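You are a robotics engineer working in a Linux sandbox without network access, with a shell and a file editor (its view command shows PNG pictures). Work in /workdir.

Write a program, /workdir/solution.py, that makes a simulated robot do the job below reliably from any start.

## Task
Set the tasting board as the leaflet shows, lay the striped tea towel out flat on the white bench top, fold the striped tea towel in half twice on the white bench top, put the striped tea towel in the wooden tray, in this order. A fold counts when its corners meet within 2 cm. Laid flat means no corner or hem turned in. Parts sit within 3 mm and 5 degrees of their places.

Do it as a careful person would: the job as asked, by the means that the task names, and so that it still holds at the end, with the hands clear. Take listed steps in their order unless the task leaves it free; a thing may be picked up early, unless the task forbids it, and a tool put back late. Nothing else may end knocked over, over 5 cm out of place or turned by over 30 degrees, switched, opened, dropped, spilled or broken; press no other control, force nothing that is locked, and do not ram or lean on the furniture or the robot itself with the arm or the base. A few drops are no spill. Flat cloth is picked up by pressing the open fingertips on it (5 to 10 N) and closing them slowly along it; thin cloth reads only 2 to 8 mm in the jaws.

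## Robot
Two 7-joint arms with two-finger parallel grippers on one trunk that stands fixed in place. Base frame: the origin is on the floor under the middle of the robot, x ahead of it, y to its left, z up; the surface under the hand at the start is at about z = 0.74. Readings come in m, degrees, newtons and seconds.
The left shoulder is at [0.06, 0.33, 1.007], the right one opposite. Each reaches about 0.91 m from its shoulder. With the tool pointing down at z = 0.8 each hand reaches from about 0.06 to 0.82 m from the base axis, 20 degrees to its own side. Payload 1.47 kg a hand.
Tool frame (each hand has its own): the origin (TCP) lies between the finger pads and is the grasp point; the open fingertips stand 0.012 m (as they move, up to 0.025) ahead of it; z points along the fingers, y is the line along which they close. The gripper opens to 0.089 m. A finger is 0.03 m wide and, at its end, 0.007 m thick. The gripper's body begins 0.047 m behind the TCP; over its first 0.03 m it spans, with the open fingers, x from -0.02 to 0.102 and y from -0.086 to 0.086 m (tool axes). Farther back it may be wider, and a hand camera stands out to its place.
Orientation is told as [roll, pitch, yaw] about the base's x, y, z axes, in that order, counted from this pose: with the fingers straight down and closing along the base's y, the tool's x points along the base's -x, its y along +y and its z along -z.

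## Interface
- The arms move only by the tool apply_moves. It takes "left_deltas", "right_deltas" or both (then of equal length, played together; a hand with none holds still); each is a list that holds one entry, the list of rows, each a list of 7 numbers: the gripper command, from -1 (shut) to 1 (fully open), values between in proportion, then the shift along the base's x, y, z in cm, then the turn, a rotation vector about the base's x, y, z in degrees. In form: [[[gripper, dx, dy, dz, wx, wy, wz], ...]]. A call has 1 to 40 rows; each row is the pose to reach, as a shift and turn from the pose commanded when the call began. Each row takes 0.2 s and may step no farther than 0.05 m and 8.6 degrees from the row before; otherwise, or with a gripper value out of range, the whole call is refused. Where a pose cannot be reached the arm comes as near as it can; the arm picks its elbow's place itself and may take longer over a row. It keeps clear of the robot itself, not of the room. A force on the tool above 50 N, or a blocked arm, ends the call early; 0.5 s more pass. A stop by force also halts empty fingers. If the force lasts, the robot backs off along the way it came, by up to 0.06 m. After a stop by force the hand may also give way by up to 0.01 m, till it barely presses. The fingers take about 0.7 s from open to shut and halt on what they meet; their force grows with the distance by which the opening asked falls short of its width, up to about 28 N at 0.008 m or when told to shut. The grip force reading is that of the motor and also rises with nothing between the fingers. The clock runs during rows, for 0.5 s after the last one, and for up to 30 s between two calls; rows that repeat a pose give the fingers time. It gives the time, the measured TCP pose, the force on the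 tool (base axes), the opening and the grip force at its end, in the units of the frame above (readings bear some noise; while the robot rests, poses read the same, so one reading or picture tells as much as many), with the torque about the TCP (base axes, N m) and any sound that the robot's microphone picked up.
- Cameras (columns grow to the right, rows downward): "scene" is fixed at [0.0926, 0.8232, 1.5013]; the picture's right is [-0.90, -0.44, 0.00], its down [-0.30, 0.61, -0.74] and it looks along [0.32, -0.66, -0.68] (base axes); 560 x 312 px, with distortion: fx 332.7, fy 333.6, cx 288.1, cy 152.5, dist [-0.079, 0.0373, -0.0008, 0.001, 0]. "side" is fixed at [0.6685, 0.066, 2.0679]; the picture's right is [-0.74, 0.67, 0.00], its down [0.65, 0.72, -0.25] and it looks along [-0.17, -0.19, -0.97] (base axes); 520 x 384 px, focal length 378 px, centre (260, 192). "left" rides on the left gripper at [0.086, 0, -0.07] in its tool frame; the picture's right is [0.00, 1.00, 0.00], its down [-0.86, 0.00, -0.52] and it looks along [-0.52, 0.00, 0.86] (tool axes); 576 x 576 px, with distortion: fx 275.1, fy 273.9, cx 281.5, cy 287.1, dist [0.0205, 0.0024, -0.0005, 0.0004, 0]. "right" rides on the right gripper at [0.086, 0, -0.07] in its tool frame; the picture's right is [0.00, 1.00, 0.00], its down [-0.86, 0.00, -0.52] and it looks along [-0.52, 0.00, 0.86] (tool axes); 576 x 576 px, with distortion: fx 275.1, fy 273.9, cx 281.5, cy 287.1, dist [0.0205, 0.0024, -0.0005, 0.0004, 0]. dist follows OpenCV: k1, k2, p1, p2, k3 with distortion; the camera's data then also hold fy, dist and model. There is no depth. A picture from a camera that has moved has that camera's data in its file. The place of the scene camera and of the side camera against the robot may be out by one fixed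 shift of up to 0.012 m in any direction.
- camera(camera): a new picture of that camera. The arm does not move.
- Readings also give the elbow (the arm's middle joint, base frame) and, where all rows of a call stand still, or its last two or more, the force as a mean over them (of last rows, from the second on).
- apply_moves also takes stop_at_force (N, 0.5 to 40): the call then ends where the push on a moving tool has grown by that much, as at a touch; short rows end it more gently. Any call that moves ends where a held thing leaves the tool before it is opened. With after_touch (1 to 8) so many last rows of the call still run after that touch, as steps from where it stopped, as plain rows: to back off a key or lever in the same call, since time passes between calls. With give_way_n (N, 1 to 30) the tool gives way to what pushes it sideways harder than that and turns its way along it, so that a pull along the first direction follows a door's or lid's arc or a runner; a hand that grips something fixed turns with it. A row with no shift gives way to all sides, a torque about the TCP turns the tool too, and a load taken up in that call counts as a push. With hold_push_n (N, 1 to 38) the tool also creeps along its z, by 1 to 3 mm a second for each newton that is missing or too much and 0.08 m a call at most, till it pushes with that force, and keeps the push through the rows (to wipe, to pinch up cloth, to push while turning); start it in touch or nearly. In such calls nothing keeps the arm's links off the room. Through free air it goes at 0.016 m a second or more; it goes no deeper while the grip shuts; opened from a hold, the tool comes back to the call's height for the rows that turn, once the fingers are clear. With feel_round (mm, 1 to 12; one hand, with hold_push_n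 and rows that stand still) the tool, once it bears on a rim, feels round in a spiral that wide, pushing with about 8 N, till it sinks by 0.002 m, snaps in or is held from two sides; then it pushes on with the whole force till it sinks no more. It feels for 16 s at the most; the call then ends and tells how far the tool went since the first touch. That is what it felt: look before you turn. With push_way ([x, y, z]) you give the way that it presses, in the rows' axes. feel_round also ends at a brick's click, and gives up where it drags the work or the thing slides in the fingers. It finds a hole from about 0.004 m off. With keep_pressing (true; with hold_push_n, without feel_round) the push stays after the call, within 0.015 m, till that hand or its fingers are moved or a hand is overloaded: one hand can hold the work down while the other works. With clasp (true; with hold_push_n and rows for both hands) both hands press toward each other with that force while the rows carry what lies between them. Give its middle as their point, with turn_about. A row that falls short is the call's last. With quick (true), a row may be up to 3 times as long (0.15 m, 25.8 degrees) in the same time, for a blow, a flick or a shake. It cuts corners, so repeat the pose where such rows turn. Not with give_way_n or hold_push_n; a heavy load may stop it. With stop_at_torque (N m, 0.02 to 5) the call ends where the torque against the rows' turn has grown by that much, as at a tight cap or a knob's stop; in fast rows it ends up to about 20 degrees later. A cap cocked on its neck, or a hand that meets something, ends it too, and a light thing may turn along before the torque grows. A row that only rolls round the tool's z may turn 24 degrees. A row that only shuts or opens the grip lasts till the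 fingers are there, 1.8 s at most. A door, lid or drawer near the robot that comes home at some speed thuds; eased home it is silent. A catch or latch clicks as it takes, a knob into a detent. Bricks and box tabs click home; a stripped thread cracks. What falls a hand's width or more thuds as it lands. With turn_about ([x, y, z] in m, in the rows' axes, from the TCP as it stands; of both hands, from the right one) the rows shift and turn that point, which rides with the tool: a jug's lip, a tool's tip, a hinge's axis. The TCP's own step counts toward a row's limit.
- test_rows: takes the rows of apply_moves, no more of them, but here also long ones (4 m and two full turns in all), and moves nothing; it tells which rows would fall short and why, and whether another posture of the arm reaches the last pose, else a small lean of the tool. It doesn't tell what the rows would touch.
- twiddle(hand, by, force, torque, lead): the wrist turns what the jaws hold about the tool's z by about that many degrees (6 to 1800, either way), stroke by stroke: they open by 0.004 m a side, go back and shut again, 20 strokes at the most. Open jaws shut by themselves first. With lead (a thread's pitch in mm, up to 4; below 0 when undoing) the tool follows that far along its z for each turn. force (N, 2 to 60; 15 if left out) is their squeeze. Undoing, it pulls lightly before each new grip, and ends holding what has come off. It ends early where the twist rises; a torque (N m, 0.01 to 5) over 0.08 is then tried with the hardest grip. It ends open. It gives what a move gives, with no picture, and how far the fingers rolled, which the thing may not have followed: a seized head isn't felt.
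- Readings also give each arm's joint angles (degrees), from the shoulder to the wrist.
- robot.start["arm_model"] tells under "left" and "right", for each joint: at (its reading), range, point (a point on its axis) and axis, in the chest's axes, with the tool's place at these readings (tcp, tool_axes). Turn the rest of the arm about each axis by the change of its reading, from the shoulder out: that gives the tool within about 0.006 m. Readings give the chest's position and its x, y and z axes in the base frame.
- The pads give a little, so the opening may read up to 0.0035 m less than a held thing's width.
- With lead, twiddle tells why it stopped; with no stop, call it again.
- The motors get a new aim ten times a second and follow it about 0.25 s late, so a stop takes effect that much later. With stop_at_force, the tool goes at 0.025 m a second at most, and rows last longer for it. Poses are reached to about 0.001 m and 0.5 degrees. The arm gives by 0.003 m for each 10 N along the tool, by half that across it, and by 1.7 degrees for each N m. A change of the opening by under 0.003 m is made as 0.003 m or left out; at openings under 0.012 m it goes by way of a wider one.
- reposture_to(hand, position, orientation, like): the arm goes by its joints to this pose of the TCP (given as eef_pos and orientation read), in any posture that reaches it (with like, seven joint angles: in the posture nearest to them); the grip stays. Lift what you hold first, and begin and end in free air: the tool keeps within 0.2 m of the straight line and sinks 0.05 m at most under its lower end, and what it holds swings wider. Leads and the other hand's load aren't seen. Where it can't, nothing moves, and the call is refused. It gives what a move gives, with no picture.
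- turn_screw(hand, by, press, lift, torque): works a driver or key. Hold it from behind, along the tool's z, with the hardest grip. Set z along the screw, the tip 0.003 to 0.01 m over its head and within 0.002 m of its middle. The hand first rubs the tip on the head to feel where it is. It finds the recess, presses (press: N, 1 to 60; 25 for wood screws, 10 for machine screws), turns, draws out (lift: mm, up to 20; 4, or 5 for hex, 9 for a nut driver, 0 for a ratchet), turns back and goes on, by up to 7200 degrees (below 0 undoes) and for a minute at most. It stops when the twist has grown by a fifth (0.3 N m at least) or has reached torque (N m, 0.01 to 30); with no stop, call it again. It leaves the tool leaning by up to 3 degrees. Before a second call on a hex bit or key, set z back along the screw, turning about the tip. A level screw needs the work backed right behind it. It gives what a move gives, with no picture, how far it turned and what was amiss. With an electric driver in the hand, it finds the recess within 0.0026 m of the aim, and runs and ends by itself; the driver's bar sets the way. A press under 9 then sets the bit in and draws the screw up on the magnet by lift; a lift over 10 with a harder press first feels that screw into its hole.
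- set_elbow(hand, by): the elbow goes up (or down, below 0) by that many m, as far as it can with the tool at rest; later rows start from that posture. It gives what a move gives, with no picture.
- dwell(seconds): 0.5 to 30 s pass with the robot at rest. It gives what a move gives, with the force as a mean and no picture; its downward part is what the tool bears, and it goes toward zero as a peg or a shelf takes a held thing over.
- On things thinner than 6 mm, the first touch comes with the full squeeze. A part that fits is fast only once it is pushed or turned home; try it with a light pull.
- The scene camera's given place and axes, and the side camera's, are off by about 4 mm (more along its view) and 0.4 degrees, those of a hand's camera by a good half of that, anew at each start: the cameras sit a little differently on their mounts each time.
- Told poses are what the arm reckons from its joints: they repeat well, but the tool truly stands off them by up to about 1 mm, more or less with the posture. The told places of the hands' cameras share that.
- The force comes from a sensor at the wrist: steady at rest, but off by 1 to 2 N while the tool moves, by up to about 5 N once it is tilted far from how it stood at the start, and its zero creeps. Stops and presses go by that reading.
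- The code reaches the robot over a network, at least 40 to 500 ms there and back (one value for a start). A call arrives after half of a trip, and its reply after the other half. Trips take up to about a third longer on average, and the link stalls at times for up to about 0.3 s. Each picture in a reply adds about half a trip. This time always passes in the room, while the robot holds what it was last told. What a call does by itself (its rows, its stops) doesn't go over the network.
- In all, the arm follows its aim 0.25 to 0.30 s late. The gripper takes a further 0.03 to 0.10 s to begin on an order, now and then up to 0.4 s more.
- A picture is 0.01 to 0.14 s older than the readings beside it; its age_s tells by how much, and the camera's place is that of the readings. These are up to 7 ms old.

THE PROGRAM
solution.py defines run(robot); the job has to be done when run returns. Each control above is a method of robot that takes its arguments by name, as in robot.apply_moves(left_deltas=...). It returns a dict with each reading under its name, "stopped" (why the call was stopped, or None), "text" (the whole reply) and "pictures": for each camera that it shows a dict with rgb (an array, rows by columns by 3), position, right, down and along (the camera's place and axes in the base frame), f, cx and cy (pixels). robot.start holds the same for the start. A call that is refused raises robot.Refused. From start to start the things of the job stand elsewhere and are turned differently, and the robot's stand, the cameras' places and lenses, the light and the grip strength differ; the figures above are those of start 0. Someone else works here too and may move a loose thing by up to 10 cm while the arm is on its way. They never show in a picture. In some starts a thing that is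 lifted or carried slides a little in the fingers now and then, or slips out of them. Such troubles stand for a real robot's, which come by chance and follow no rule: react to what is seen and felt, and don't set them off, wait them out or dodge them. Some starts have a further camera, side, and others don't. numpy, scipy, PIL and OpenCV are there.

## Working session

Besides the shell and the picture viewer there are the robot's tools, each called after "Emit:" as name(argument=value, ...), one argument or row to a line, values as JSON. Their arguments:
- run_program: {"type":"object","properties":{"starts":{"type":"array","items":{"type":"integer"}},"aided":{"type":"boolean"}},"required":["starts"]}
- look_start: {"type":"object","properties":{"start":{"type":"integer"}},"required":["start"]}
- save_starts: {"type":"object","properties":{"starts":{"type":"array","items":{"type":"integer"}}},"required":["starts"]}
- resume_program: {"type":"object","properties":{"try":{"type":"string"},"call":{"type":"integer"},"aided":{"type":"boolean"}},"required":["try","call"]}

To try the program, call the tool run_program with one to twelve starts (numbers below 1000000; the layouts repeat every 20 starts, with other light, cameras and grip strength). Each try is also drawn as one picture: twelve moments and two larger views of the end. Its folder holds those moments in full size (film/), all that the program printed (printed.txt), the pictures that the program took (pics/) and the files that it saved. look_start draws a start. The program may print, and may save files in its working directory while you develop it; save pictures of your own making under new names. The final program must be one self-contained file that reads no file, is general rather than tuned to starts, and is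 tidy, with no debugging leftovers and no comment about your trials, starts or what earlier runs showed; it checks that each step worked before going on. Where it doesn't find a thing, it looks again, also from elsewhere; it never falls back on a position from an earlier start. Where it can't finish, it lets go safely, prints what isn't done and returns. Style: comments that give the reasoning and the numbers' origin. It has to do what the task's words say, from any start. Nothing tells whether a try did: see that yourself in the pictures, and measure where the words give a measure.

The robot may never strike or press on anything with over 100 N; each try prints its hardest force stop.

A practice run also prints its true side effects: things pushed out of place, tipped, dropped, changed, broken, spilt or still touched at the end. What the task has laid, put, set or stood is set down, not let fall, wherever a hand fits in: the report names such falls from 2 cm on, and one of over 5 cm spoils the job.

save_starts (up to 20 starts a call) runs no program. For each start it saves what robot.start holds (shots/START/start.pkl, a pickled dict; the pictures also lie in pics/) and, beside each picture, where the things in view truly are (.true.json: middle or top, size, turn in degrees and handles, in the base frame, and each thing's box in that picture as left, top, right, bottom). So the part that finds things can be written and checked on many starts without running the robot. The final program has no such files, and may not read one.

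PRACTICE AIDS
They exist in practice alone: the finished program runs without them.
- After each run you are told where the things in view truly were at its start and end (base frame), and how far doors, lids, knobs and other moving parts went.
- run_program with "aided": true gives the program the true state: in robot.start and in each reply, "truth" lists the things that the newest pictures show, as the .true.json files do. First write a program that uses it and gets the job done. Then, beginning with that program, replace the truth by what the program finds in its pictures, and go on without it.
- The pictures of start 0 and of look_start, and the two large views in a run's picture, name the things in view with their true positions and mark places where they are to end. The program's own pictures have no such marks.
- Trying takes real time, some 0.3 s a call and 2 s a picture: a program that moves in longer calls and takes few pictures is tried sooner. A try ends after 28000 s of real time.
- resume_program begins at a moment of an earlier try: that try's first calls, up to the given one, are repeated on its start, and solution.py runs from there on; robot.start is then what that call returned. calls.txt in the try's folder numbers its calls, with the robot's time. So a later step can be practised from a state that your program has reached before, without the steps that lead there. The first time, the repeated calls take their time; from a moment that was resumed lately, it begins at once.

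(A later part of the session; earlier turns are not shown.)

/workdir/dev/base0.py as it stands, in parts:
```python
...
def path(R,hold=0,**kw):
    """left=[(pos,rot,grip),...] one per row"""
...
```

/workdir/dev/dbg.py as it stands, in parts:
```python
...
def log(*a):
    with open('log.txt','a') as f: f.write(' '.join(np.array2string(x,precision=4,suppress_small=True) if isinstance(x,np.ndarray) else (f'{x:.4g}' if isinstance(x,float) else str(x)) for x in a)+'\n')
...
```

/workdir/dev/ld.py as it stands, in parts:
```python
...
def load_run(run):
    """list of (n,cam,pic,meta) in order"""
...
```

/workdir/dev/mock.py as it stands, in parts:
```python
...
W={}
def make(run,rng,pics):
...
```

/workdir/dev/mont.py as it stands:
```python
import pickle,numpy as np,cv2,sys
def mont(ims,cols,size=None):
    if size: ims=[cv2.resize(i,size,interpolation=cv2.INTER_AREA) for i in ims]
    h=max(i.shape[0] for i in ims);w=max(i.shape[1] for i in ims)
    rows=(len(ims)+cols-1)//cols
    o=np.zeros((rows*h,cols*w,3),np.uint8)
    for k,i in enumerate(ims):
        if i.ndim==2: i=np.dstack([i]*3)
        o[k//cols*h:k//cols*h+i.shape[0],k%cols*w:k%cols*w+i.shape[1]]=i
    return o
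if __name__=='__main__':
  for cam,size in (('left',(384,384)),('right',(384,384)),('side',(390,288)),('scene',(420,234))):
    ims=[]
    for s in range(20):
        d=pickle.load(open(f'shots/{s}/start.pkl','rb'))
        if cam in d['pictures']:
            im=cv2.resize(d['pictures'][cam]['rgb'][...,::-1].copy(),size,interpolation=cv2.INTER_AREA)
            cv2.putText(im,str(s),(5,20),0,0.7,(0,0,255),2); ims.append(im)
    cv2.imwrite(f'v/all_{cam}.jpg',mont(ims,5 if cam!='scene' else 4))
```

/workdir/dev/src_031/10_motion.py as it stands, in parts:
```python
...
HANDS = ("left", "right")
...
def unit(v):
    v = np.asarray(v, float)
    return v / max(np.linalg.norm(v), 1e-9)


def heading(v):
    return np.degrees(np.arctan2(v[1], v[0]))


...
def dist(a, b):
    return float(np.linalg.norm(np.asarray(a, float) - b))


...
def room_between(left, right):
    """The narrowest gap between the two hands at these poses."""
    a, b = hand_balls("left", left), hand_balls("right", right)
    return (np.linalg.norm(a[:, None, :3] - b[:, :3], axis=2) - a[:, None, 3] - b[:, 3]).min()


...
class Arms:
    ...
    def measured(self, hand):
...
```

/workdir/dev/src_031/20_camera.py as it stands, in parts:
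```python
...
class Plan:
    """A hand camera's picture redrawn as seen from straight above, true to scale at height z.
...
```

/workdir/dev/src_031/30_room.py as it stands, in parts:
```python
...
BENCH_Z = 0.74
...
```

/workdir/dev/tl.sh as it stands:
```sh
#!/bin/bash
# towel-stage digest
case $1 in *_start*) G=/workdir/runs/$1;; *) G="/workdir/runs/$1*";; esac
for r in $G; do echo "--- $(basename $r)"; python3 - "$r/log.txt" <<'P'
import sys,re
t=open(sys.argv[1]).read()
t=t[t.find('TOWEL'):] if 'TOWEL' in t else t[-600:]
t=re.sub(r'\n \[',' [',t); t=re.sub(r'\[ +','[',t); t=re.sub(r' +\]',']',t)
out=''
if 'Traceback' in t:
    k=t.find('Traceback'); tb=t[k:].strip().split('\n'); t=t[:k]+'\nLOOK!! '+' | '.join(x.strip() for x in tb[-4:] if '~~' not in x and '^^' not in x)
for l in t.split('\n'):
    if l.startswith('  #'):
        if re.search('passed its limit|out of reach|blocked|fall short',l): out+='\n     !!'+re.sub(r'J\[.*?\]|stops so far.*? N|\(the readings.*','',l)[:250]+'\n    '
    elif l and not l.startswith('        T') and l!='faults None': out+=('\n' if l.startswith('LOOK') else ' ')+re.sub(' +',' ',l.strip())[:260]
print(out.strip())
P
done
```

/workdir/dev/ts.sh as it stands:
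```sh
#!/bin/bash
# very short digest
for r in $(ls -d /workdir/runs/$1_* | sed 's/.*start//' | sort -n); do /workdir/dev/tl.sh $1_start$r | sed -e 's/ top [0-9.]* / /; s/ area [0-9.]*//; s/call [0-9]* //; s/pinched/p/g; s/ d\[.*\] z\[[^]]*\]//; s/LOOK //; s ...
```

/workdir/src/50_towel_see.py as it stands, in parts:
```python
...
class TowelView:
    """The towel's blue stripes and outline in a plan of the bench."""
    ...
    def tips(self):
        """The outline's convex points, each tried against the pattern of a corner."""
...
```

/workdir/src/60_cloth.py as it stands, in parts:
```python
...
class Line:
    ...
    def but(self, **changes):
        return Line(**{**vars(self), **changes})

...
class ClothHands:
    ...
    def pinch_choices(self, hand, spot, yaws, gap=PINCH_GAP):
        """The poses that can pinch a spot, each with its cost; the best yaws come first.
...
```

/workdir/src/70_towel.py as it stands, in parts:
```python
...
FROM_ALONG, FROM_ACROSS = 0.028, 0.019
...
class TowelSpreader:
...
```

```bash
cd /workdir; cat src/10_motion.py src/35_bench.py
```

```text
from collections import namedtuple

import numpy as np
import cv2
from scipy.optimize import least_squares
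from scipy.spatial.transform import Rotation

HANDS = ("left", "right")
SHOULDER = {"left": np.array([0.06, 0.33]), "right": np.array([0.06, -0.33])}
TOOL_DOWN = np.diag([-1.0, 1.0, -1.0])   # tool axes (columns) at orientation 0, 0, 0
FULL_GAP = 0.089
NEAREST, FARTHEST = 0.14, 0.618          # stretch() with the elbow well inside its limits
AROUND = np.array([(np.cos(a), np.sin(a)) for a in np.radians(range(0, 360, 5))])


class Failed(Exception):
    """A step that could not be done, even after its retries."""


def unit(v):
    v = np.asarray(v, float)
    return v / max(np.linalg.norm(v), 1e-9)


def heading(v):
    return np.degrees(np.arctan2(v[1], v[0]))


def direction(degrees):
    return np.array([np.cos(np.radians(degrees)), np.sin(np.radians(degrees))])


def left_of(v):
    return np.array([-v[1], v[0]])


def wrap(degrees):
    return (degrees + 180.0) % 360.0 - 180.0


def dist(a, b):
    return float(np.linalg.norm(np.asarray(a, float) - b))


class Pose:
    """A hand's place, yaw, lean and opening.

    The yaw is not wrapped, so that it also says which way round the wrist turns. The lean is
    a level vector: the way in which the fingertips swing out of the vertical, in degrees.
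    """

    def __init__(self, xy, z, yaw, lean=(0.0, 0.0), gap=FULL_GAP):
        self.xy = np.array(xy[:2], float)
        self.z, self.yaw, self.gap = float(z), float(yaw), float(gap)
        self.lean = np.array(lean, float)

    def but(self, **changes):
        fields = dict(xy=self.xy, z=self.z, yaw=self.yaw, lean=self.lean, gap=self.gap)
        return Pose(**{**fields, **changes})

    def toward(self, other, t):
        return Pose(*(a + t * (b - a) for a, b in zip(self._fields(), other._fields())))

    def _fields(self):
        return self.xy, self.z, self.yaw, self.lean, self.gap

    @property
    def pos(self):
        return np.array([*self.xy, self.z])

    @property
    def rot(self):
        tilt = Rotation.from_rotvec([self.lean[1], -self.lean[0], 0.0], degrees=True)
        return tilt * Rotation.from_euler("z", self.yaw, degrees=True)

    @property
    def axes(self):
        return self.rot.as_matrix() @ TOOL_DOWN


def mid_yaw(hand, xy):
    """The yaw at which the last joint is mid-range: the camera side faces away from the shoulder."""
    return 180.0 + heading(np.asarray(xy[:2]) - SHOULDER[hand])


def wind(hand, xy, yaw):
    """The same yaw, wound so that the last joint has it within its range."""
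    return mid_yaw(hand, xy) + wrap(yaw - mid_yaw(hand, xy))


def hand_balls(hand, pose):
    """Balls (x, y, z, radius) that cover a hand, its wrist and the near part of its forearm."""
    jaw = pose.gap / 2
    # In tool axes, from the gripper's data and from side views of one hand by the other.
    balls = [(0.093, 0, -0.085, 0.022), (0.06, 0, -0.11, 0.014),      # camera and stalk
             (-0.04, 0, -0.105, 0.026),                               # box on the back
             (0, 0, -0.18, 0.045), (0, 0, -0.25, 0.055)]              # wrist
    for side in (1, -1):
        balls += [(0, side * (jaw + 0.005), 0.003, 0.018), (0, side * (jaw + 0.012), -0.035, 0.02),
                  (0, side * (jaw + 0.027), -0.07, 0.018),            # finger and knuckle
                  (0, side * 0.028, -0.076, 0.03), (0, side * 0.018, -0.13, 0.04)]   # body
    balls = np.array(balls)
    balls[:, :3] = pose.pos + balls[:, :3] @ pose.axes.T
    # The forearm comes from the shoulder's side and passes the wrist on its right.
    back = np.append(unit(SHOULDER[hand] - balls[4, :2]), 0.0)
    right, up = np.append(left_of(back), 0.0), np.array([0.0, 0.0, 1.0])
    arm = [balls[4, :3] + b * back + r * right + u * up
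           for b, r, u in ((0.076, 0, 0), (0.076, 0.05, 0), (0.16, 0.04, 0.04), (0.24, 0, 0.07))]
    return np.vstack([balls, np.column_stack([arm, np.full(len(arm), 0.052)])])


def room_between(left, right):
    """The narrowest gap between the two hands at these poses."""
    a, b = hand_balls("left", left), hand_balls("right", right)
    return (np.linalg.norm(a[:, None, :3] - b[:, :3], axis=2) - a[:, None, 3] - b[:, 3]).min()


def stretch(hand, pose):
    """How far the wrist's bend is from the shoulder; 0.645 m at most for a straight arm."""
    wrist = pose.pos - 0.247 * pose.axes[:, 2]
    return np.linalg.norm(wrist - np.append(SHOULDER[hand], 1.007)) - 0.076


def hand_points(pose):
    """Points on those parts of a hand that come nearest to things on the bench."""
    jaw, tip = pose.gap / 2, fingertip(pose.gap)
    finger = ((0.0, tip), (0.007, tip), (0.012, 0.0), (0.02, -0.02), (0.03, -0.035), (0.042, -0.047))
    points = [(x, side * (jaw + out), z) for out, z in finger
              for x in (-0.015, 0.0, 0.015) for side in (1, -1)]
    points += [(x, y, -0.06) for x in (-0.03, 0.03, 0.06, 0.085, 0.11) for y in (-0.025, 0.0, 0.025)]
    points += [(x, y, z) for x, y in 0.065 * AROUND[::6] for z in (-0.085, -0.2)]
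    return pose.pos + np.array(points) @ pose.axes.T


def fingertip(gap):
    """How far the fingertips stand ahead of the TCP: 12 mm when open, 25 mm when near shut."""
    return np.interp(gap, (0.03, 0.05, 0.07, FULL_GAP), (0.025, 0.024, 0.02, 0.012))


def in_reach(hand, pose, way=None):
    """The pose, leaned as little as will bring its wrist within the arm's range."""
    outward = unit(pose.xy - SHOULDER[hand])
    way = outward if way is None else np.asarray(way, float)
    if stretch(hand, pose) < NEAREST:
        way = -outward
    for degrees in range(0, 71, 2):
        leaned = pose.but(lean=pose.lean + degrees * way)
        if NEAREST <= stretch(hand, leaned) <= FARTHEST:
            break
    return leaned


class Arms:
    """Absolute moves on top of the robot's relative rows."""

    def __init__(self, robot):
        self.robot = robot
        self.reply = robot.start
        self.mount = {h: np.zeros(6) for h in HANDS}
        self.pose = {h: self.measured(h) for h in HANDS}

    def measured(self, hand):
        pos = self.reply[hand + "_eef_pos"]
        rot = Rotation.from_euler("xyz", self.reply[hand + "_orientation"], degrees=True)
        fingers = rot.apply([0.0, 0.0, -1.0])
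        lean = unit(fingers[:2]) * np.degrees(np.arccos(np.clip(-fingers[2], -1, 1)))
        yaw = (Pose(pos, 0, 0, lean).rot.inv() * rot).as_euler("xyz", degrees=True)[2]
        # The last joint's reading tells the winding; the two arms count it in mirrored senses.
        joint = self.reply[hand + "_joint angles"][6] * (1 if hand == "left" else -1)
        near = mid_yaw(hand, pos) + joint
        return Pose(pos, pos[2], near + wrap(yaw - near), lean, self.gap(hand))

    def gap(self, hand):
        return self.reply[hand + "_finger_gap"]

    def force(self, hand):
        return np.array(self.reply.get(hand + "_mean force") or self.reply[hand + "_force"])

    def _rows(self, paths):
        args = {}
        for hand, path in paths.items():
            start, rows, last = self.pose[hand], [], np.zeros(3)
            for pose in path:
                turn = (pose.rot * start.rot.inv()).as_rotvec(degrees=True)
                other = turn - 360.0 * unit(turn)   # the same turn, told the long way round
                last = turn if dist(turn, last) <= dist(other, last) else other
                grip = np.clip(2 * pose.gap / FULL_GAP - 1, -1, 1)
                rows.append([float(v) for v in (grip, *(100 * (pose.pos - start.pos)), *last)])
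            args[hand + "_deltas"] = [rows]
        return args

    def play(self, paths, **options):
        """Plays one pose a row for each hand. True if every hand got to its last pose."""
        count = len(next(iter(paths.values())))
        for first in range(0, count, 40):
            part = {h: p[first:first + 40] for h, p in paths.items()}
            self.reply = self.robot.apply_moves(**self._rows(part), **options)
            arrived = self.reply["stopped"] is None
            for hand, path in part.items():
                want, got = path[-1], self.measured(hand)
                # The hand trails its aim by up to 3 mm as a call ends; more means that the
                # robot has dropped the aim, and its rows then count from where the hand is.
                off = (dist(want.pos, got.pos) > 0.005
                       or (want.rot * got.rot.inv()).magnitude() > np.radians(3))
                if off or self.reply["stopped"] or "hold_push_n" in options:
                    want = got.but(gap=want.gap)
                self.pose[hand] = want
                arrived = arrived and not off
            if not arrived:
                return False
        return True

    def trace(self, ways, step=0.04, turn=8.0, rest=0):
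        """Rows through each hand's waypoints, the hands in step, easing in and out."""
        ways = {h: [self.pose[h]] + (w if isinstance(w, list) else [w]) for h, w in ways.items()}
        legs = len(next(iter(ways.values()))) - 1
        cost = [max(max(dist(w[i].pos, w[i + 1].pos) / step,
                        (abs(w[i].yaw - w[i + 1].yaw) + dist(w[i].lean, w[i + 1].lean)) / turn,
                        1e-3) for w in ways.values()) for i in range(legs)]
        marks = np.concatenate([[0.0], np.cumsum(cost)])
        count = int(np.ceil(marks[-1])) + (1 if marks[-1] > 0.5 else 0)
        speed = np.ones(count)
        speed[[0, -1]] = 0.5
        stations = np.interp(np.cumsum(speed) / speed.sum() * marks[-1], marks, range(legs + 1))
        paths = {}
        for hand, w in ways.items():
            legs_at = np.minimum(stations.astype(int), legs - 1)
            path = [w[i].toward(w[i + 1], s - i).but(gap=w[i + 1].gap)
                    for i, s in zip(legs_at, stations)]
            paths[hand] = path + [path[-1]] * rest
        return paths

    def move(self, ways, step=0.045, turn=8.0, rest=0, **options):
        """Follows the waypoints, unless that would bring the two hands together."""
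        paths = self.trace(ways, step, turn, rest)
        count = len(next(iter(paths.values())))
        poses = {h: paths.get(h, [self.pose[h]] * count) for h in HANDS}
        room = min(map(room_between, poses["left"], poses["right"]))
        if room < min(-0.005, room_between(self.pose["left"], self.pose["right"]) - 0.002):
            raise Failed("the hands would meet")
        return self.play(paths, **options)

    def grip(self, gaps):
        """Moves the fingers alone; such a row lasts till they are there."""
        self.play({h: [self.pose[h].but(gap=gap)] * 2 for h, gap in gaps.items()})

    def elbow_is_out(self, hand):
        """With the elbow swung far out, the first joint meets its stop on inward reaches."""
        return abs(self.reply[hand + "_joint angles"][2]) > 40

    def repose(self, hand, joints):
        """Keeps the hand's pose, in the posture nearest to these joint angles."""
        try:
            self.reply = self.robot.reposture_to(hand=hand, position=self.reply[hand + "_eef_pos"],
                                                 orientation=self.reply[hand + "_orientation"], like=joints)
        except self.robot.Refused:
            return   # nothing has moved, and the present posture mostly serves too
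        self.pose[hand] = self.measured(hand)

    def picture(self, hand):
        pic = self.robot.camera(camera=hand)["pictures"][hand]
        pic = {**pic, **{k: np.array(pic[k], float) for k in ("position", "right", "down", "along")}}
        return {**remounted(pic, self.mount[hand]), "gap": self.gap(hand)}


class Part:
    def __init__(self, kind, xy, foot_z):
        self.kind, self.xy, self.foot_z = kind, xy, foot_z

    @property
    def block(self):
        return Block(self.xy, self.foot_z + self.kind.height, radius=0.0295)


class Bench:
    """Where things stand, as last seen, and the looks that keep it up to date."""

    def __init__(self, arms):
        self.arms = arms
        self.tray = self.board = self.edge = self.leaflet = None
        self.parts = []

    def blocks(self, without=None):
        known = [self.tray, self.board, *(self.leaflet or [])]
        return [b for b in known if b] + [p.block for p in self.parts if p is not without]

    def clearance(self, points, without=None):
        return min([b.clearance(points) for b in self.blocks(without)], default=1.0)

    def rise(self, hands, z=CLEAR_Z):
        """Lifts these hands straight up, if they are lower than z."""
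        low = {h: in_reach(h, self.arms.pose[h].but(z=z)) for h in hands
               if self.arms.pose[h].z < z - 0.005}
        if low:
            self.arms.move(low)

    def travel(self, poses, rest=0):
        """Takes empty hands to these poses, over everything that stands on the bench."""
        self.rise(poses)
        for z in np.arange(CLEAR_Z, 1.09, 0.035):
            ways = {h: [in_reach(h, p.but(z=max(p.z, z))) for p in (self.arms.pose[h], goal)]
                    for h, goal in poses.items()}
            if all(self.clearance(hand_points(a.toward(b, t))) > 0.01
                   for a, b in ways.values() for t in np.linspace(0.1, 0.9, 9)):
                break
        self.arms.move({h: way + [in_reach(h, poses[h])] for h, way in ways.items()}, rest=rest)

    def look_at(self, hand, xy, z, yaw):
        """A picture with xy some 12 degrees off straight down, mid-way in the free field."""
        ahead = CAMERA_OUT - 0.21 * (z + CAMERA_UP - BENCH_Z)
        self.travel({hand: Pose(xy + ahead * direction(yaw), z, yaw)}, rest=2)
        return self.arms.picture(hand)

    def survey(self):
        # Both cameras turn inward: that is the short way round from the start, at a height
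        # above the leaflet.
        self.arms.move({h: in_reach(h, p.but(z=1.08, gap=FULL_GAP)) for h, p in self.arms.pose.items()})
        self.travel({"left": Pose((0.43, 0.12), 1.08, 90), "right": Pose((0.43, -0.42), 1.08, 270)}, 2)
        self.find_tray(self.arms.picture("right"))
        for count, pic in enumerate(self.left_views()):
            if count and self.board and self.edge and self.leaflet and self.all_parts_seen():
                break
        if not (self.board and self.edge):
            raise Failed("the board or the bench's edge was not found")
        # With no leaflet in sight, nothing behind the board counts as free.
        self.leaflet = self.leaflet or [Block(self.board.xy + (0.29, 0.0), 1.0, (0.3, 0.6))]

    def left_views(self):
        """Pictures of the left part of the bench from ever new places, each taken in."""
        for xy, z, yaw in (((0.43, 0.12), 1.08, 90), ((0.43, 0.36), 1.08, 90), ((0.55, 0.25), 1.06, 30),
                           ((0.42, -0.05), 1.04, 90), ((0.35, 0.2), 1.0, 180), ((0.35, 0.42), 1.0, 180),
                           ((0.58, 0.4), 1.03, 180), ((0.56, 0.12), 1.03, 180)):
            self.travel({"left": Pose(xy, z, yaw)}, rest=2)
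            pic = self.arms.picture("left")
            self.board = find_board(pic) or self.board
            self.edge = self.edge or find_front_edge(pic, self.tray)
            if self.board:
                self.leaflet = self.leaflet or find_leaflet(pic, self.board)
            if self.leaflet:
                self.note_parts(pic)
            yield pic

    def find_tray(self, pic):
        for y in (-0.55, -0.35, -0.6, -0.45):
            tray, whole = find_tray(pic)
            if whole:
                self.tray = tray
                return
            pic = self.look_at("right", tray.xy if tray else np.array([0.45, y]), 1.08,
                               self.arms.pose["right"].yaw)
        raise Failed("the tray was not found")

    def note_parts(self, pic, centre=None, reach=0.45):
        """Takes in the loose parts that this picture shows."""
        for kind in (BOWL, CUP, LID):
            for xy in find_rings(pic, kind, BENCH_Z, centre, reach):
                # The leaflet has prints of all parts: whatever is seen through it is not there.
                sight = np.linspace(pic["position"], (*xy, BENCH_Z + kind.rim), 30)
                if self.board.beside(xy) > 0.01 and all(b.clearance(sight) > 0 for b in self.leaflet):
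                    self.note(Part(kind, xy, BENCH_Z))

    def note(self, part):
        """A part replaces whatever was thought to stand in its place."""
        self.parts = [p for p in self.parts
                      if dist(p.xy, part.xy) > 0.04 or p.foot_z + 0.03 < part.foot_z] + [part]

    def all_parts_seen(self):
        kinds = [p.kind for p in self.parts]
        return CUP in kinds and LID in kinds and kinds.count(BOWL) >= 3
```

```bash
cd /workdir; dev/ts.sh 032 80 1300
```

```text
#0||first=away turn=1|1 0.22 l 39 c0@46 p49 tr l|2 0.23 NW r 39 c2@19 p 0.0112 S2957 l0u r0u tr r|3 0.31 l 53 c0@12 p84 S3743 r0u l0u tr l|4 0.35 r 87 c2@3 p28 S4687 l0u r0c|5 0.51|6 0.53 l 67 c1@31 p24 tr l|7 0.27 r 93 c2@39 p35 S3278 l0u r0c tr r|8 0.34 l 30 c0@5 p32 S4026 r0c l0u|9 0.41|10 0.41 l 70 c1@31 p32 tr l|11 0.39 r 79 c3@16 p28 S4266 l0u r0c|12 0.51|13 0.54 l 92 c2@2 p32 tr l|14 0.45 r 89 c0@3 p32 S4576 l180c r0c|15 0.46|16 0.47 l 67 c2@12 p28 tr l|17 0.43 r 81 c0@1 p28 S4732 l0u r0c|18 0.45|19 0.48|LOOK!! v=W.spread_out(); log('FLAT',A.reply['clock'],*[f'{k}={PAR[k]}' for k in 
#1||first=away turn=1|1 0.24 l 89 c2@45 p 0.0112 tr l|2 0.34 r 83 c0@39 p31 S3829 l0c r0c tr l|3 0.3 r 80 c0@6 p28 S4006 l0c r0c|4 0.6|5 0.63 l 82 c2@62 p36 tr l|6 0.34 NW r 77 c0@67 p81 S3773 l180c r0c tr l|7 0.36 NW r 72 c0@52 p45 S4044 l180c r0u|8 0.46|9 0.49 l 61 c2@3 p31 tr l|10 0.36 r 54 c0@2 p36 S4525 l0u r0u|11 0.44|12 0.53 l 75 c1@29 p25 tr l|13 0.39 r 86 c3@37 p53 S3866 l0u r0c tr r|14 0.36 l 75 c1@5 p31 S3627 r0c l180c tr l|15 0.42 r 80 c3@3 p28 S4095 l180c r0c|16 0.49|17 0.52|LOOK!! v=W.spread_out(); log('FLAT',A.reply['clock'],*[f'{k}={PAR[k]}' for k in 
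#3||first=away turn=1|1 0.23 l 72 c3@30 p72 tr l|2 0.39 r 55 c1@9 p41 SLIPPED 0.0067 0 EXC the cloth slipped from the fingers|3 0.21 l 60 c1@4 p32 tr l|4 0.39 r 86 c3@3 p29 S4718 l0u r0c|5 0.5|6 0.51 l 92 c2@3 p29 tr l|7 0.31 r 45 c0@39 p43 S4661 l180c r0u|8 0.51 r 93 c3@3 p41 S2484 l90c r0c|9 0.95 F [0.0088 0.0061 0.004 0.0154 0.0164] HEM c1@4 c0@7 p23 0.0032|10 0.85 slide 0.08981 2|11 1.0 F [0.0027 0.0011 0.0022 0.0074 0.0068] FLAT 497.7 up=0.05 gapl=0.07 lmode|12 0.51 RES f1 pairs 8 5 all 298 fit [194. 288.] box [199. 298.] corners [0.495 |13 0.28 RES f2 pairs 74 69 all 80 fit [169. 192.] box [177. 213.] corners [0.437|14 0.28 RES tray pairs 90 56 all 94 fit [182. 190.] box [194. 198.] corners [0.4
#4||first=out turn=1|1 0.24 l 92 c3@3 p32 tr l|2 0.51 r 93 c1@4 p29 S4341 l180c r0c|3 0.5|4 0.53 l 93 c0@5 p23 tr l|5 0.35 NW r 93 c2@2 p29 S4519 l180c r0c|6 0.47 r 92 c1@2 p16 SLIPPED 0.0023 0 EXC the cloth slipped from the fingers|7 0.14 l 45 c3@16 p 0.0104 tr l|8 0.19 NW r 35 c2@6 p88 S3422 l0u r0u tr r|9 0.28 l 71 c0@12 p29 S3827 r0u l0u tr l|10 0.34 r 55 c2@10 p32 S4704 l0u r0u|11 0.51 r 92 c1@2 p07 p79 S2539 l0u r0c|12 0.43 r 38 c1@3 p32 tr r|13 0.29 l 44 c2@62 p32 S2427 r0u l0u tr l|14 0.3 r 88 c0@7 p29 S3932 l0u r0c|15 0.33|16 0.36|LOOK!! v=W.spread_out(); log('FLAT',A.reply['clock'],*[f'{k}={PAR[k]}' for k in 
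#5||first=out turn=1|1 0.2 l 84 c2@27 p33 tr l|2 0.31 NW r 55 c0@52 p48 S3586 l0c r0u tr l|3 0.35 NW r 89 c0@87 p44 S3562 l0c r180c tr r|4 0.32 l 81 c2@12 p33 S359 r180c l0c tr l|5 0.41 NW r 57 c0@86 p33 S3993 l0c r0u|6 0.53|7 0.55 l 78 c2@46 p37 tr l|8 0.27 NW r 77 c0@1 p37 S3142 l180c r0c tr l|9 0.27 NW r 53 c0@7 p41 S3819 l180c r0u tr r|10 0.31 l 32 c2@31 p37 S3975 r0u l0u|11 0.31|12 0.33 l 78 c2@91 p44 tr l|13 0.27 NW r 70 c1@4 p37 S3708 l180c r0u tr l|14 0.3 NW r 62 c0@13 p41 S4087 l180c r0u|15 0.32|16 0.33|LOOK!! v=W.spread_out(); log('FLAT',A.reply['clock'],*[f'{k}={PAR[k]}' for k in 
#8||first=out turn=1|1 0.21 l 48 c0@36 p75 tr l|2 0.4 NW r 62 c2@9 p 0.0128 S3985 l0u r0u|3 0.44|4 0.47 l 95 c3@2 p32 tr l|5 0.43 r 84 c1@1 p29 S4461 l180c r0c|6 0.46 r 91 c2@2 p32 S2365 l90c r0c|7 0.81 slide 0.1097 2|8 1.0 F [0.0024 0.0007 0.0034 0.0057 0.0046] FLAT 437.9 up=0.03 gapl=0.058 lmode|9 0.51 RES f1 pairs 6 8 all 296 fit [196. 292.] box [200. 296.] corners [0.542 -|10 0.28 RES f2 pairs 6 16 all 30 fit [158. 195.] box [161. 200.] corners [0.502 |11 0.27 RES tray pairs 8 12 all 24 fit [161. 195.] box [164. 202.] corners [0.57
#9||first=out turn=0|1 0.22 r 75 c2@17 p4 tr r|2 0.36 l 91 c0@6 p28 S4058 r0c l0c|3 0.39 r 92 c1@1 p32 S2262 l0c r0c|4 0.74 slide 0.1239 2|5 0.93 F [0.0239 0.0124 0.0184 0.017 0.0196] HEM c0@11 c1@11 p32 0.0028|6 0.85 slide 0.09616 2|7 1.0 F [0.0064 0.0038 0.0046 0.0101 0.0088] FLAT 397.7 up=0.05 gapl=0.07 lmode=|8 0.51 RES f1 pairs 13 9 all 303 fit [193. 289.] box [198. 294.] corners [0.592 |9 0.26 RES f2 pairs 18 18 all 25 fit [133. 191.] box [139. 201.] corners [0.569 |10 0.26 RES tray pairs 18 7 all 18 fit [145. 194.] box [150. 203.] corners [0.63
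#10||first=away turn=0|1 0.21 l 61 c0@23 p31 tr l|2 0.35 NW r 61 c2@12 p48 S4576 l0u r0u|3 0.5 r 92 c1@2 p31 S2709 l0u r0c|4 0.61 r 91 c1@29 p36 tr r|5 0.38 NW l 89 c3@6 p29 S4184 r0c l0c|6 0.52|7 0.52 l 66 c0@2 p31 tr l|8 0.36 r 78 c3@5 p36 S309 l0u r0c tr r|9 0.37 l 38 c1@44 p48 S3966 r0c l0u|10 0.44|11 0.47 l 84 c2@2 p31 tr l|12 0.32 NW r 53 c0@8 p 0.0108 S4564 l180c r0u|13 0.46|14 0.53 l 38 c2@28 p19 tr l|15 0.31 r 69 c0@72 p84 S4143 l0u r0u|16 0.23|17 0.25|LOOK!! v=W.spread_out(); log('FLAT',A.reply['clock'],*[f'{k}={PAR[k]}' for k in 
#13||first=out turn=1|1 0.26 l 97 c3@3 p31 tr l|2 0.45 NW r 83 c1@4 p48 S4323 l180c r0c|3 0.44|4 0.5 l 94 c0@8 p31 tr l|5 0.38 NW r 78 c2@2 p37 S4326 l180c r0c|6 0.43 r 91 c1@3 p31 S2357 l90c r0c|7 0.79 slide 0.1143 2|8 1.0 F [0.0036 0.0029 0.0052 0.0075 0.005] FLAT 466.3 up=0.05 gapl=0.058 lmode=|9 0.52 RES f1 pairs 15 11 all 308 fit [194. 290.] box [198. 300.] corners [0.59 |10 0.26 RES f2 pairs 24 40 all 64 fit [142. 191.] box [147. 217.] corners [0.577|11 0.27 RES tray pairs 20 40 all 58 fit [157. 209.] box [166. 230.] corners [0.6
#14||first=out turn=1|1 0.23 l 84 c3@3 p28 tr l|2 0.36 r 49 c1@43 p87 S4134 l180c r0u|3 0.5|4 0.52 l 93 c0@3 p28 tr l|5 0.4 r 91 c2@94 p28 S3801 l180c r0c tr l|6 0.41 r 80 c2@1 p28 S4561 l180c r0c|7 0.48 r 90 c1@2 p28 S2224 l90c r0c|8 0.82 slide 0.1036 2|9 0.99 F [0.0035 0.005 0.0037 0.006 0.0025] FLAT 479.9 up=0.05 gapl=0.07 lmode=p|10 0.52 RES f1 pairs 14 9 all 306 fit [195. 291.] box [200. 297.] corners [0.545|11 0.31 RES f2 pairs 123 124 all 127 fit [171. 214.] box [201. 238.] corners [0.|12 0.36 RES tray pairs 175 118 all 176 fit [191. 235.] box [214. 292.] corners [
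#17||first=away turn=1|1 0.25 l 76 c2@41 p63 tr l|2 0.29 r 84 c0@18 p89 S3687 l0c r0c tr l|3 0.29 r 68 c0@7 p33 S4107 l0c r0u|4 0.49|5 0.54 l 95 c1@3 p26 tr l|6 0.5 r 92 c3@1 p26 S4321 l180c r0c|7 0.44|8 0.46 l 92 c2@2 p4 tr l|9 0.37 r 70 c0@41 p43 S4439 l180c r0u|10 0.51|11 0.52 l 90 c1@1 p26 tr l|12 0.4 r 91 c3@1 p26 S4409 l180c r0c|13 0.46|14 0.49 l 90 c2@3 p26 tr l|15 0.35 r 48 c0@52 p5 S4221 l180c r0u|16 0.46|17 0.55 l 72 c2@18 p43 tr l|18 0.33 r 85 c0@1 p36 S448 l0u r0c|19 0.48|20 0.52|LOOK!! v=W.spread_out(); log('FLAT',A.reply['clock'],*[f'{k}={PAR[k]}' for k in 
#18||first=away turn=0|1 0.28 l 61 c2@47 p32 tr l|2 0.28 r 45 c0@5 p 0.0108 S455 l0u r0u|3 0.5|4 0.53 l 91 c1@2 p32 tr l|5 0.53 r 87 c3@2 p29 S431 l180c r0c|6 0.49 r 94 c0@1 p29 S221 l180c r0c|7 0.92 F [0.0008 0.0167 0.0199 0.0087 0.0198] HEM c2@3 c3@9 p29 0.0029|8 0.84 slide 0.09355 2|9 1.0 F [0.0009 0.0061 0.0047 0.0046 0.0044] FLAT 487.8 up=0.03 gapl=0.07 lmode=|10 0.52 RES f1 pairs 10 2 all 295 fit [193. 290.] box [198. 293.] corners [0.445|11 0.29 RES f2 pairs 45 6 all 45 fit [147. 195.] box [152. 203.] corners [0.431 |12 0.27 RES tray pairs 33 16 all 35 fit [164. 196.] box [167. 206.] corners [0.4
```

```bash
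cd /workdir; python3 - <<'P'
import cv2,sys
sys.path.insert(0,'dev')
from mont import mont
L=[(17,7),(17,13),(17,19),(4,3),(13,3),(0,15),(0,18),(1,11),(0,5),(3,5),(10,6),(10,13),(8,6),(13,6),(14,7),(18,6)]
ims=[]
for s,k in L:
    im=cv2.imread(f'runs/032_start{s}/o{k:02d}.jpg'); print(im.shape) if not ims else 0
    im=cv2.resize(im,None,fx=0.62,fy=0.62,interpolation=cv2.INTER_AREA); cv2.putText(im,f'{s}/{k}',(3,14),0,0.5,(0,0,255),1); ims.append(im)
cv2.imwrite('v/a.jpg',mont(ims,4),[1,88])
P
```

```text
(540, 660, 3)
```

View /workdir/v/a.jpg

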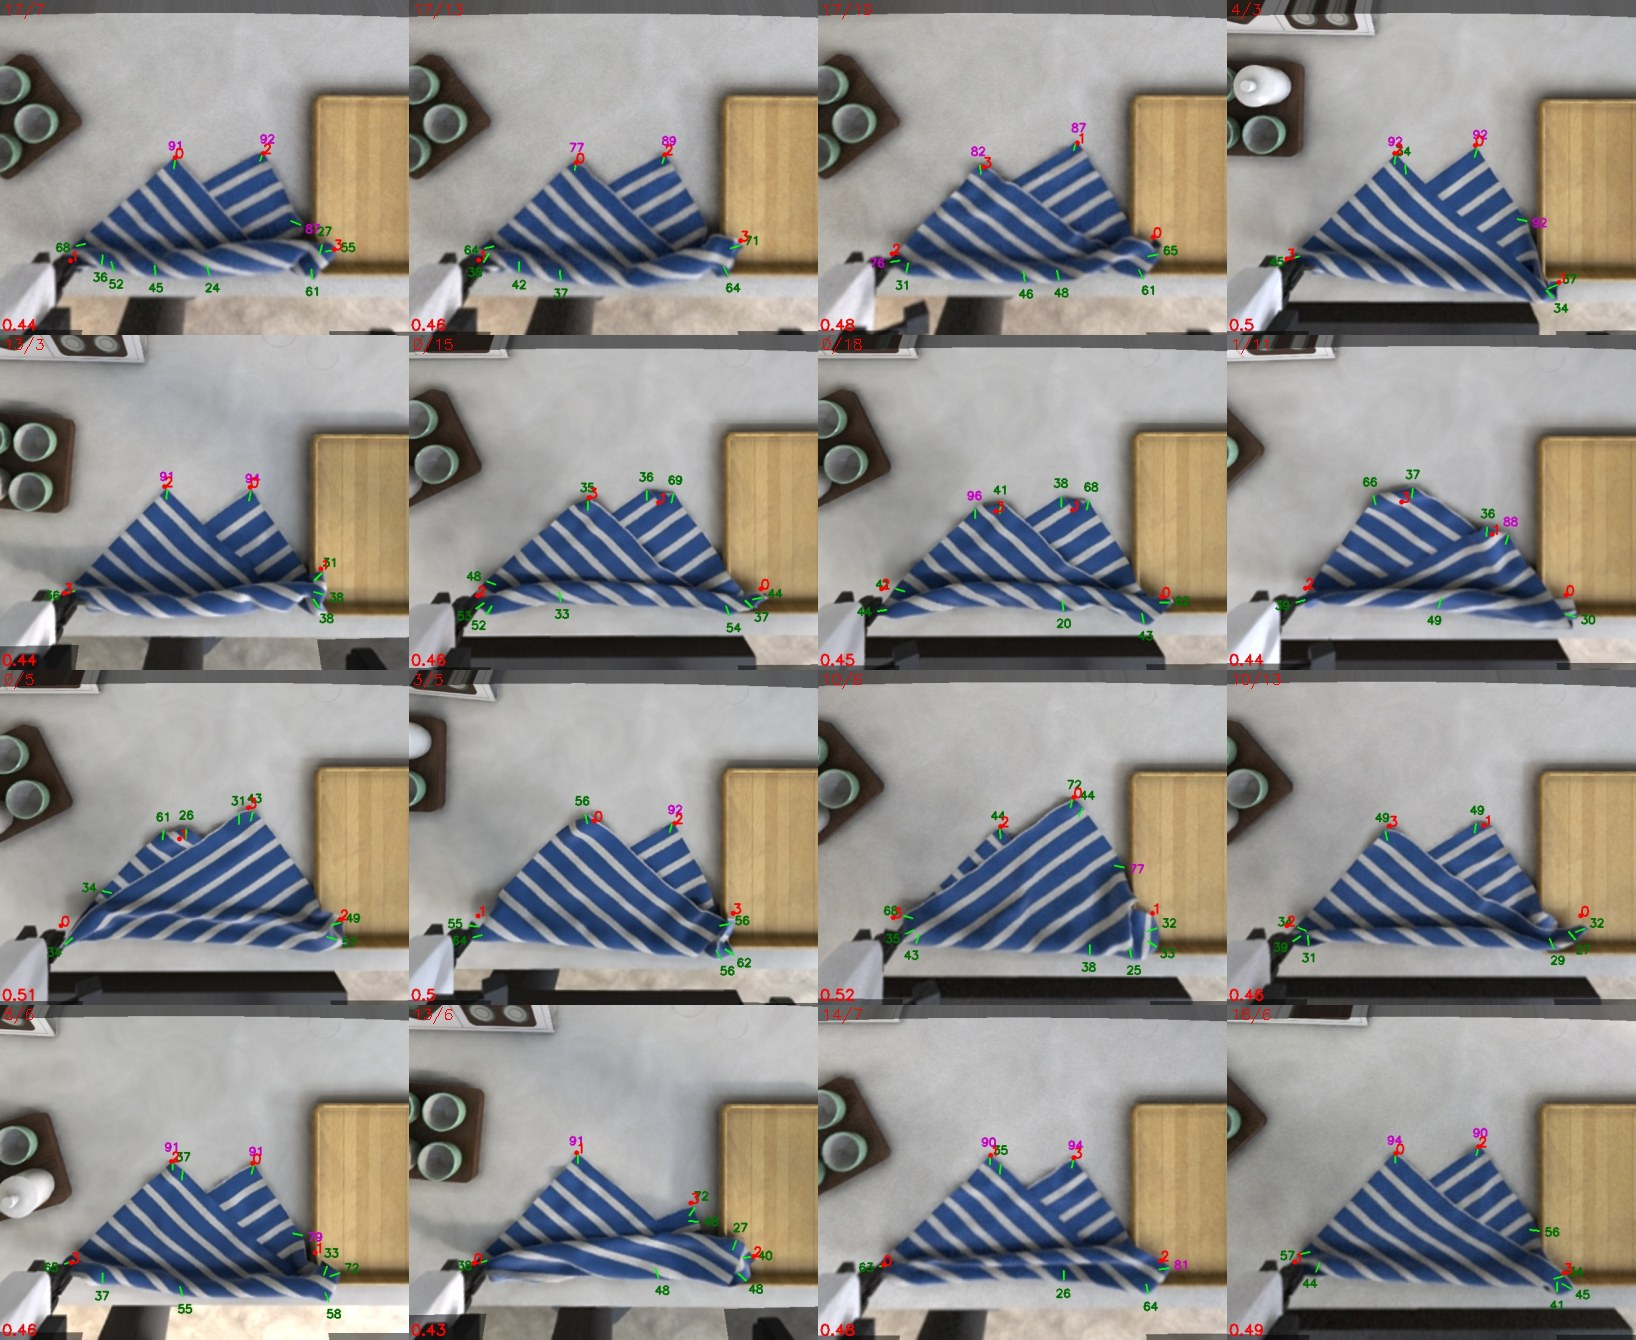

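```bash
cd /workdir; cat dev/ld.py; cat dev/mock.py | head -80; grep -n "LOOK 7 " -B6 -A4 runs/032_start17/log.txt | cut -c1-330; ls runs/032_start17 | head -20
```

```text
import pickle,glob,json,cv2,numpy as np,os,re
def load_run(run):
    """list of (n,cam,pic,meta) in order"""
    out=[]
    pk=sorted(glob.glob(run+'/c[0-9]*_*.pkl'),key=lambda f:int(re.findall(r'/c(\d+)_',f)[0]))
    pics=sorted([f for f in glob.glob(run+'/pics/*.png') if not os.path.basename(f).startswith('000_')],key=lambda f:int(os.path.basename(f).split('_')[0]))
    J=[(f,json.load(open(f[:-4]+'.json'))) for f in pics]; j=0
    for f in pk:
        d=pickle.load(open(f,'rb')); cam=f[:-4].split('_')[-1]; p=d['pic']
        while j<len(J) and not (J[j][0].endswith(cam+'.png') and np.allclose(J[j][1]['position'],p['position'],atol=2e-4)): j+=1
        if j==len(J): break
        p['gap']=d['r'].get(cam+'_finger_gap',0.089)
        for k in ('position','right','down','along'): p[k]=np.array(p[k],float)
        p['rgb']=cv2.imread(J[j][0])[...,::-1].copy(); j+=1
        out.append((int(re.findall(r'/c(\d+)_',f)[0]),cam,p,d))
    return out

def load_src(G):
    exec(''.join(open(f).read() for f in sorted(glob.glob('/workdir/src/[1-8]*.py'))),G)
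import sys,traceback; sys.path.insert(0,'/workdir/dev')
from ld import *
G={'log':lambda *a:None,'dlook':lambda *a:None,'dwhich':lambda *a:None,'near':lambda *a:None,'dhang':lambda *a:None,'dcorners':lambda *a:None,'snap':lambda *a:None,'PAR':dict(rounds=2,tmax=700,flat=0.011,first=os.environ.get('FIRST','away'),turn=1,gap1=0.05,gap2=0.058,off2=0.0058,push2=7,up=0.03,gapl=0.07,lmode='press',low=0.007,open=0.035,gap3=0.07,inside=0.035,roll=6,push3=5,high=0.06,lean=25)}
load_src(G); globals().update({k:v for k,v in G.items() if k[0]!='_'})
class Mock:
    def __init__(s,pics,rng):
        s.pics,s.rng=pics,rng; s.A=None; s.n=0
        s.P={'left':Pose((0.5,0.2),0.85,130),'right':Pose((0.43,-0.42),1.08,270)}; s.start=s.rep(None)
    def rep(s,stopped):
        r={'stopped':stopped,'text':'','clock':0}
        for h,p in s.P.items():
            r[h+'_eef_pos']=list(p.pos); r[h+'_orientation']=list(p.rot.as_euler('xyz',degrees=True)); r[h+'_force']=[0,0,0]
            r[h+'_finger_gap']=p.gap if p.gap>0 else s.rng.choice([0.0025,0.0],p=[1,0] if len(sys.argv)>3 else [.985,.015]); r[h+'_joint angles']=[0]*6+[(p.yaw-mid_yaw(h,p.xy))*(1 if h=='left' else -1)]
        return r
    def camera(s,camera): return {'pictures':{camera:s.pics[s.rng.integers(len(s.pics))]}}
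    def apply_moves(s,**kw):
        s.n+=1; k=-1; stopped=None
        for h in s.paths:
            R=np.array([[0]*7]+kw[h+'_deltas'][0]); rot=Rotation.from_rotvec(R[:,4:],degrees=True)
            if np.linalg.norm(np.diff(R[:,1:4],axis=0),axis=1).max()>5 or np.degrees((rot[1:]*rot[:-1].inv()).magnitude().max())>8.6: raise RuntimeError('refused')
        if 'stop_at_force' in kw and len(s.paths)==2:
            want=s.rng.choice([0.26,0.26,0.35,0.46]); sp=[dist(a.xy,b.xy) for a,b in zip(*s.paths.values())]; k=int(np.argmin(np.abs(np.array(sp)-want))); stopped='f'
        for h,p in s.paths.items():
            s.P[h]=p[k]
            for q in p[:k if k>0 else None]:
                if abs(q.yaw-mid_yaw(h,q.xy))>172: s.warn('yaw '+h)
                if stretch(h,q)>0.645: s.warn('far '+h)
                if stretch(h,q)<0.11: s.warn('near '+h)
            if s.B.clearance(np.vstack([hand_points(q) for q in p]))<0: s.warn('hit '+h+str(np.argmin([b.clearance(np.vstack([hand_points(q) for q in p])) for b in s.B.blocks()])))
        return s.rep(stopped)
    def warn(s,w):
        f=[x.name for x in traceback.extract_stack() if x.filename=='<string>']; W[(w,'/'.join(f[2:6]))]=W.get((w,'/'.join(f[2:6])),0)+1
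W={}
def make(run,rng,pics):
    M=Mock(pics,rng); A=Arms(M); B=Bench(A); M.B=B
    rows=A._rows
    def spy(paths): M.paths=paths; return rows(paths)
    A._rows=spy
    tray,board,B.edge,leaf,parts,A.mount=pickle.load(open(run+'/bench.pkl','rb'))
    blk=lambda d:Block(d['xy'],d['top'],d['size'],d['yaw'],d['radius'])
    B.tray,B.board,B.leaflet=blk(tray),blk(board),[blk(d) for d in leaf]
    B.parts=[Part({k.name:k for k in (CUP,LID,BOWL)}[n],xy,z) for n,xy,z in parts]
    return B
def hemlay(B):
    W=TowelSpreader(B); W.hands.park('left'); W.see('right',W.lane); W.grips={}
    for fl in (0.,180.):
        W.hands.park('right'); assert W.take('left',Tip(W.origin+(0.05,0.33),direction(-45),0.9,direction(0) if fl else direction(-90),direction(-90) if fl else direction(0)),None); W.hands.park('right')
        W.trail('left') if 0 else None
        assert W.take('right',Tip(W.origin+(0.3,0.05),direction(135),0.3),direction(135))
        line=W.lift(Line.through(W.arms.pose,{h:g.flip for h,g in W.grips.items()})).but(span=0.44); W.hands.follow([line.holding(HANG_Z)])
        W.lay(line,0.16,[(0.33,0.26),(0.25,0.2),(0.06,0.035)]); W.let_go('right'); W.see('right',W.origin+(0.2,0.17))
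        assert W.take('right',Tip(W.origin+(0.28,0.23),direction(180),0.9,direction(233),direction(143)),None)
        line=W.lift(Line.through(W.arms.pose,{h:g.hem_flip for h,g in W.grips.items()})).but(span=0.23)
        W.lay_away(line) if PAR['first']=='away' else (W.lay(line,W.middle,[(0.43, 0.385), (0.32, 0.325), (0.03, 0.04), (-0.035, 0.02)]),W.hands.release(HANDS))
        W.bench.rise(HANDS); W.hands.park('left'); W.see('right',W.lane); W.grips={}
def folds(B):
    W=TowelSpreader(B); F=TowelFolder(W); W.hands.park('left'); W.see('right',W.lane)
    C=np.array(sorted(Block(W.lane,0,(0.395,0.294)).corners,key=lambda c:heading(c-W.lane)))
    W.draw_on(type('V',(),{'rectangle':lambda s:Block(W.lane-(0.04,0),0,(0.294,0.31),90)})()); W.bench.rise(HANDS); W.hands.park('left'); W.see('right',W.lane)
    F.fold_first(C); W.bench.rise(HANDS); W.hands.park('left'); W.see('right',W.lane)
    way=F.fold_second(Block(W.origin+(0.18,0.21),0,(0.197,0.294),60)); W.bench.rise(HANDS); W.hands.park('left'); W.see('right',W.lane)
    F.carry(Block(W.origin+(0.19,0.17),0,(0.147,0.197),heading(way)),way)
if __name__=='__main__':
  for run in sorted(glob.glob('runs/'+sys.argv[1]+'*')):
    if not os.path.exists(run+'/bench.pkl'): continue
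    pics=[p for n,c,p,d in load_run(run) if c=='right'][1:]
    for seed in range(int(sys.argv[2])):
        B=make(run,np.random.default_rng(seed),pics)
        try: eval(sys.argv[3] if len(sys.argv)>3 else 'TowelSpreader(B).spread_out()')
        except Failed as e:
            if 'lie flat' not in str(e): print(run,seed,e,'/'.join(x.name for x in traceback.extract_tb(e.__traceback__)[1:]))
        except Exception: print(run,seed,traceback.format_exc()[-900:])
  print(W)
201-  #154 354.7s/758 apply  l n13 [0.3723, 0.0689, 0.802] [0.0, -0.4, -89.9] F[0.1, -1.6, 0.0] g0.0026/6.7 J[59, 5, -19, 141, 4, 32, 126] r n13 [0.3719, -0.3601, 0.8015] [-0.2, -0.1, 90.1] F[0.0, 2.6, -0.2] g0.0026/10.7 J[9, -11, -16, 160, -6, 30, 88] 
202-  #155 356.1s/763 apply  r n2 [0.3717, -0.3606, 0.8014] [0.0, -0.1, 90.1] F[-0.13, 1.06, -0.4] g0.0449/0.2 J[9, -11, -16, 160, -6, 30, 88] 
203-  #156 357.5s/769 apply  r n4 [0.3725, -0.3605, 0.8417] [-0.1, -0.1, 90.0] F[0.0, 0.9, -0.2] g0.0449/0.1 J[10, -18, -17, 158, -8, 40, 90] 
204-  #157 358.5s/773 apply  r n2 [0.3723, -0.3606, 0.8697] [-0.1, -0.1, 90.1] F[-0.5, 0.8, -0.4] g0.0449/0.0 J[10, -23, -16, 156, -8, 46, 91] 
205-  #158 362.1s/786 apply  r n15 [0.5547, -0.1364, 1.1397] [0.0, 0.1, 179.8] F[-0.46, 0.52, -0.38] g0.0888/0.0 J[28, 13, -8, 71, 1, 94, 20] 
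206-  #159 camera right
207:LOOK 7 call 159 open 0.44 top 0.789 d[237 192 356 296 142 425] z[1 24 2 14] area 0.04755 
208-  #160 363.7s/793 apply  l n2 [0.3722, 0.0695, 0.7767] [-0.1, -0.4, -89.8] F[-0.3, 0.1, -0.2] g0.0026/7.4 J[63, 10, -23, 142, 9, 28, 123] 
209-  #161 365.1s/798 apply  l n2 [0.3721, 0.0695, 0.7766] [0.0, -0.4, -89.8] F[-0.13, -0.03, -0.07] g0.0452/0.0 J[63, 10, -23, 142, 9, 28, 123] 
210-  #162 366.5s/803 apply  l n4 [0.3727, 0.07, 0.817] [0.0, -0.4, -89.8] F[0.3, -0.2, -0.2] g0.0452/0.1 J[64, 3, -24, 141, 2, 35, 127] 
211-  #163 367.7s/805 apply  l n3 [0.3731, 0.0698, 0.8704] [0.0, -0.4, -89.8] F[-0.1, 0.3, -0.1] g0.0452/0.1 J[63, -4, -24, 138, -2, 45, 131] 
bench.pkl
c003_right.pkl
c005_left.pkl
c007_left.pkl
c009_left.pkl
c011_left.pkl
c013_left.pkl
c015_left.pkl
c017_left.pkl
c022_left.pkl
c028_left.pkl
c031_left.pkl
c036_left.pkl
c042_left.pkl
c044_left.pkl
c049_left.pkl
c055_left.pkl
c058_left.pkl
c063_left.pkl
c069_left.pkl
```

```bash
cd /workdir; cat > dev/t_m.py <<'P'
import sys; sys.argv=['x']; sys.path.insert(0,'/workdir/dev')
from mock import *
def calls(run):
    t=open(run+'/log.txt').read(); return {int(a):int(b) for a,b in re.findall(r'LOOK (\d+) call (\d+)',t)}
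for s,k in [(17,7),(17,13),(17,19),(4,3),(13,3),(8,6),(14,7)]:
    run=f'runs/032_start{s}'; n=calls(run)[k]
    _,c,p,d=[x for x in load_run(run) if x[0]==n][0]
    B=make(run,np.random.default_rng(0),[p]); W=TowelSpreader(B); r=d['r']
    B.arms.reply=r; B.arms.pose={h:B.arms.measured(h) for h in HANDS}; B.arms.pose['left']=B.arms.pose['left'].but(gap=0.0)
    V=TowelView(Plan(p,BENCH_Z+0.002,W.origin+(0.2,0.17),0.4)); held=B.arms.pose['left'].xy
    for t in V.tips():
        if t.match>0.75:
            spot=t.xy+FROM_ALONG*t.side+FROM_ACROSS*t.hem; al=heading(t.hem)
            ch=W.hands.pinch_choices('right',spot,[al+f+u for f in (0,180) for u in (0,10,-10)])
            print(s,k,round(t.match,2),np.round(t.xy,3),'d',round(dist(t.xy,held),3),'cos',round(t.hem@unit(held-t.xy),2),len(ch),[round(room_between(B.arms.pose['left'],c[1]),3) for c in ch[:5]])
P
python3 dev/t_m.py
```

```text
Traceback (most recent call last):
  File "/workdir/dev/t_m.py", line 9, in <module>
    B.arms.reply=r; B.arms.pose={h:B.arms.measured(h) for h in HANDS}; B.arms.pose['left']=B.arms.pose['left'].but(gap=0.0)
                                   ~~~~~~~~~~~~~~~^^^
  File "<string>", line 163, in measured
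KeyError: 'left_eef_pos'
```

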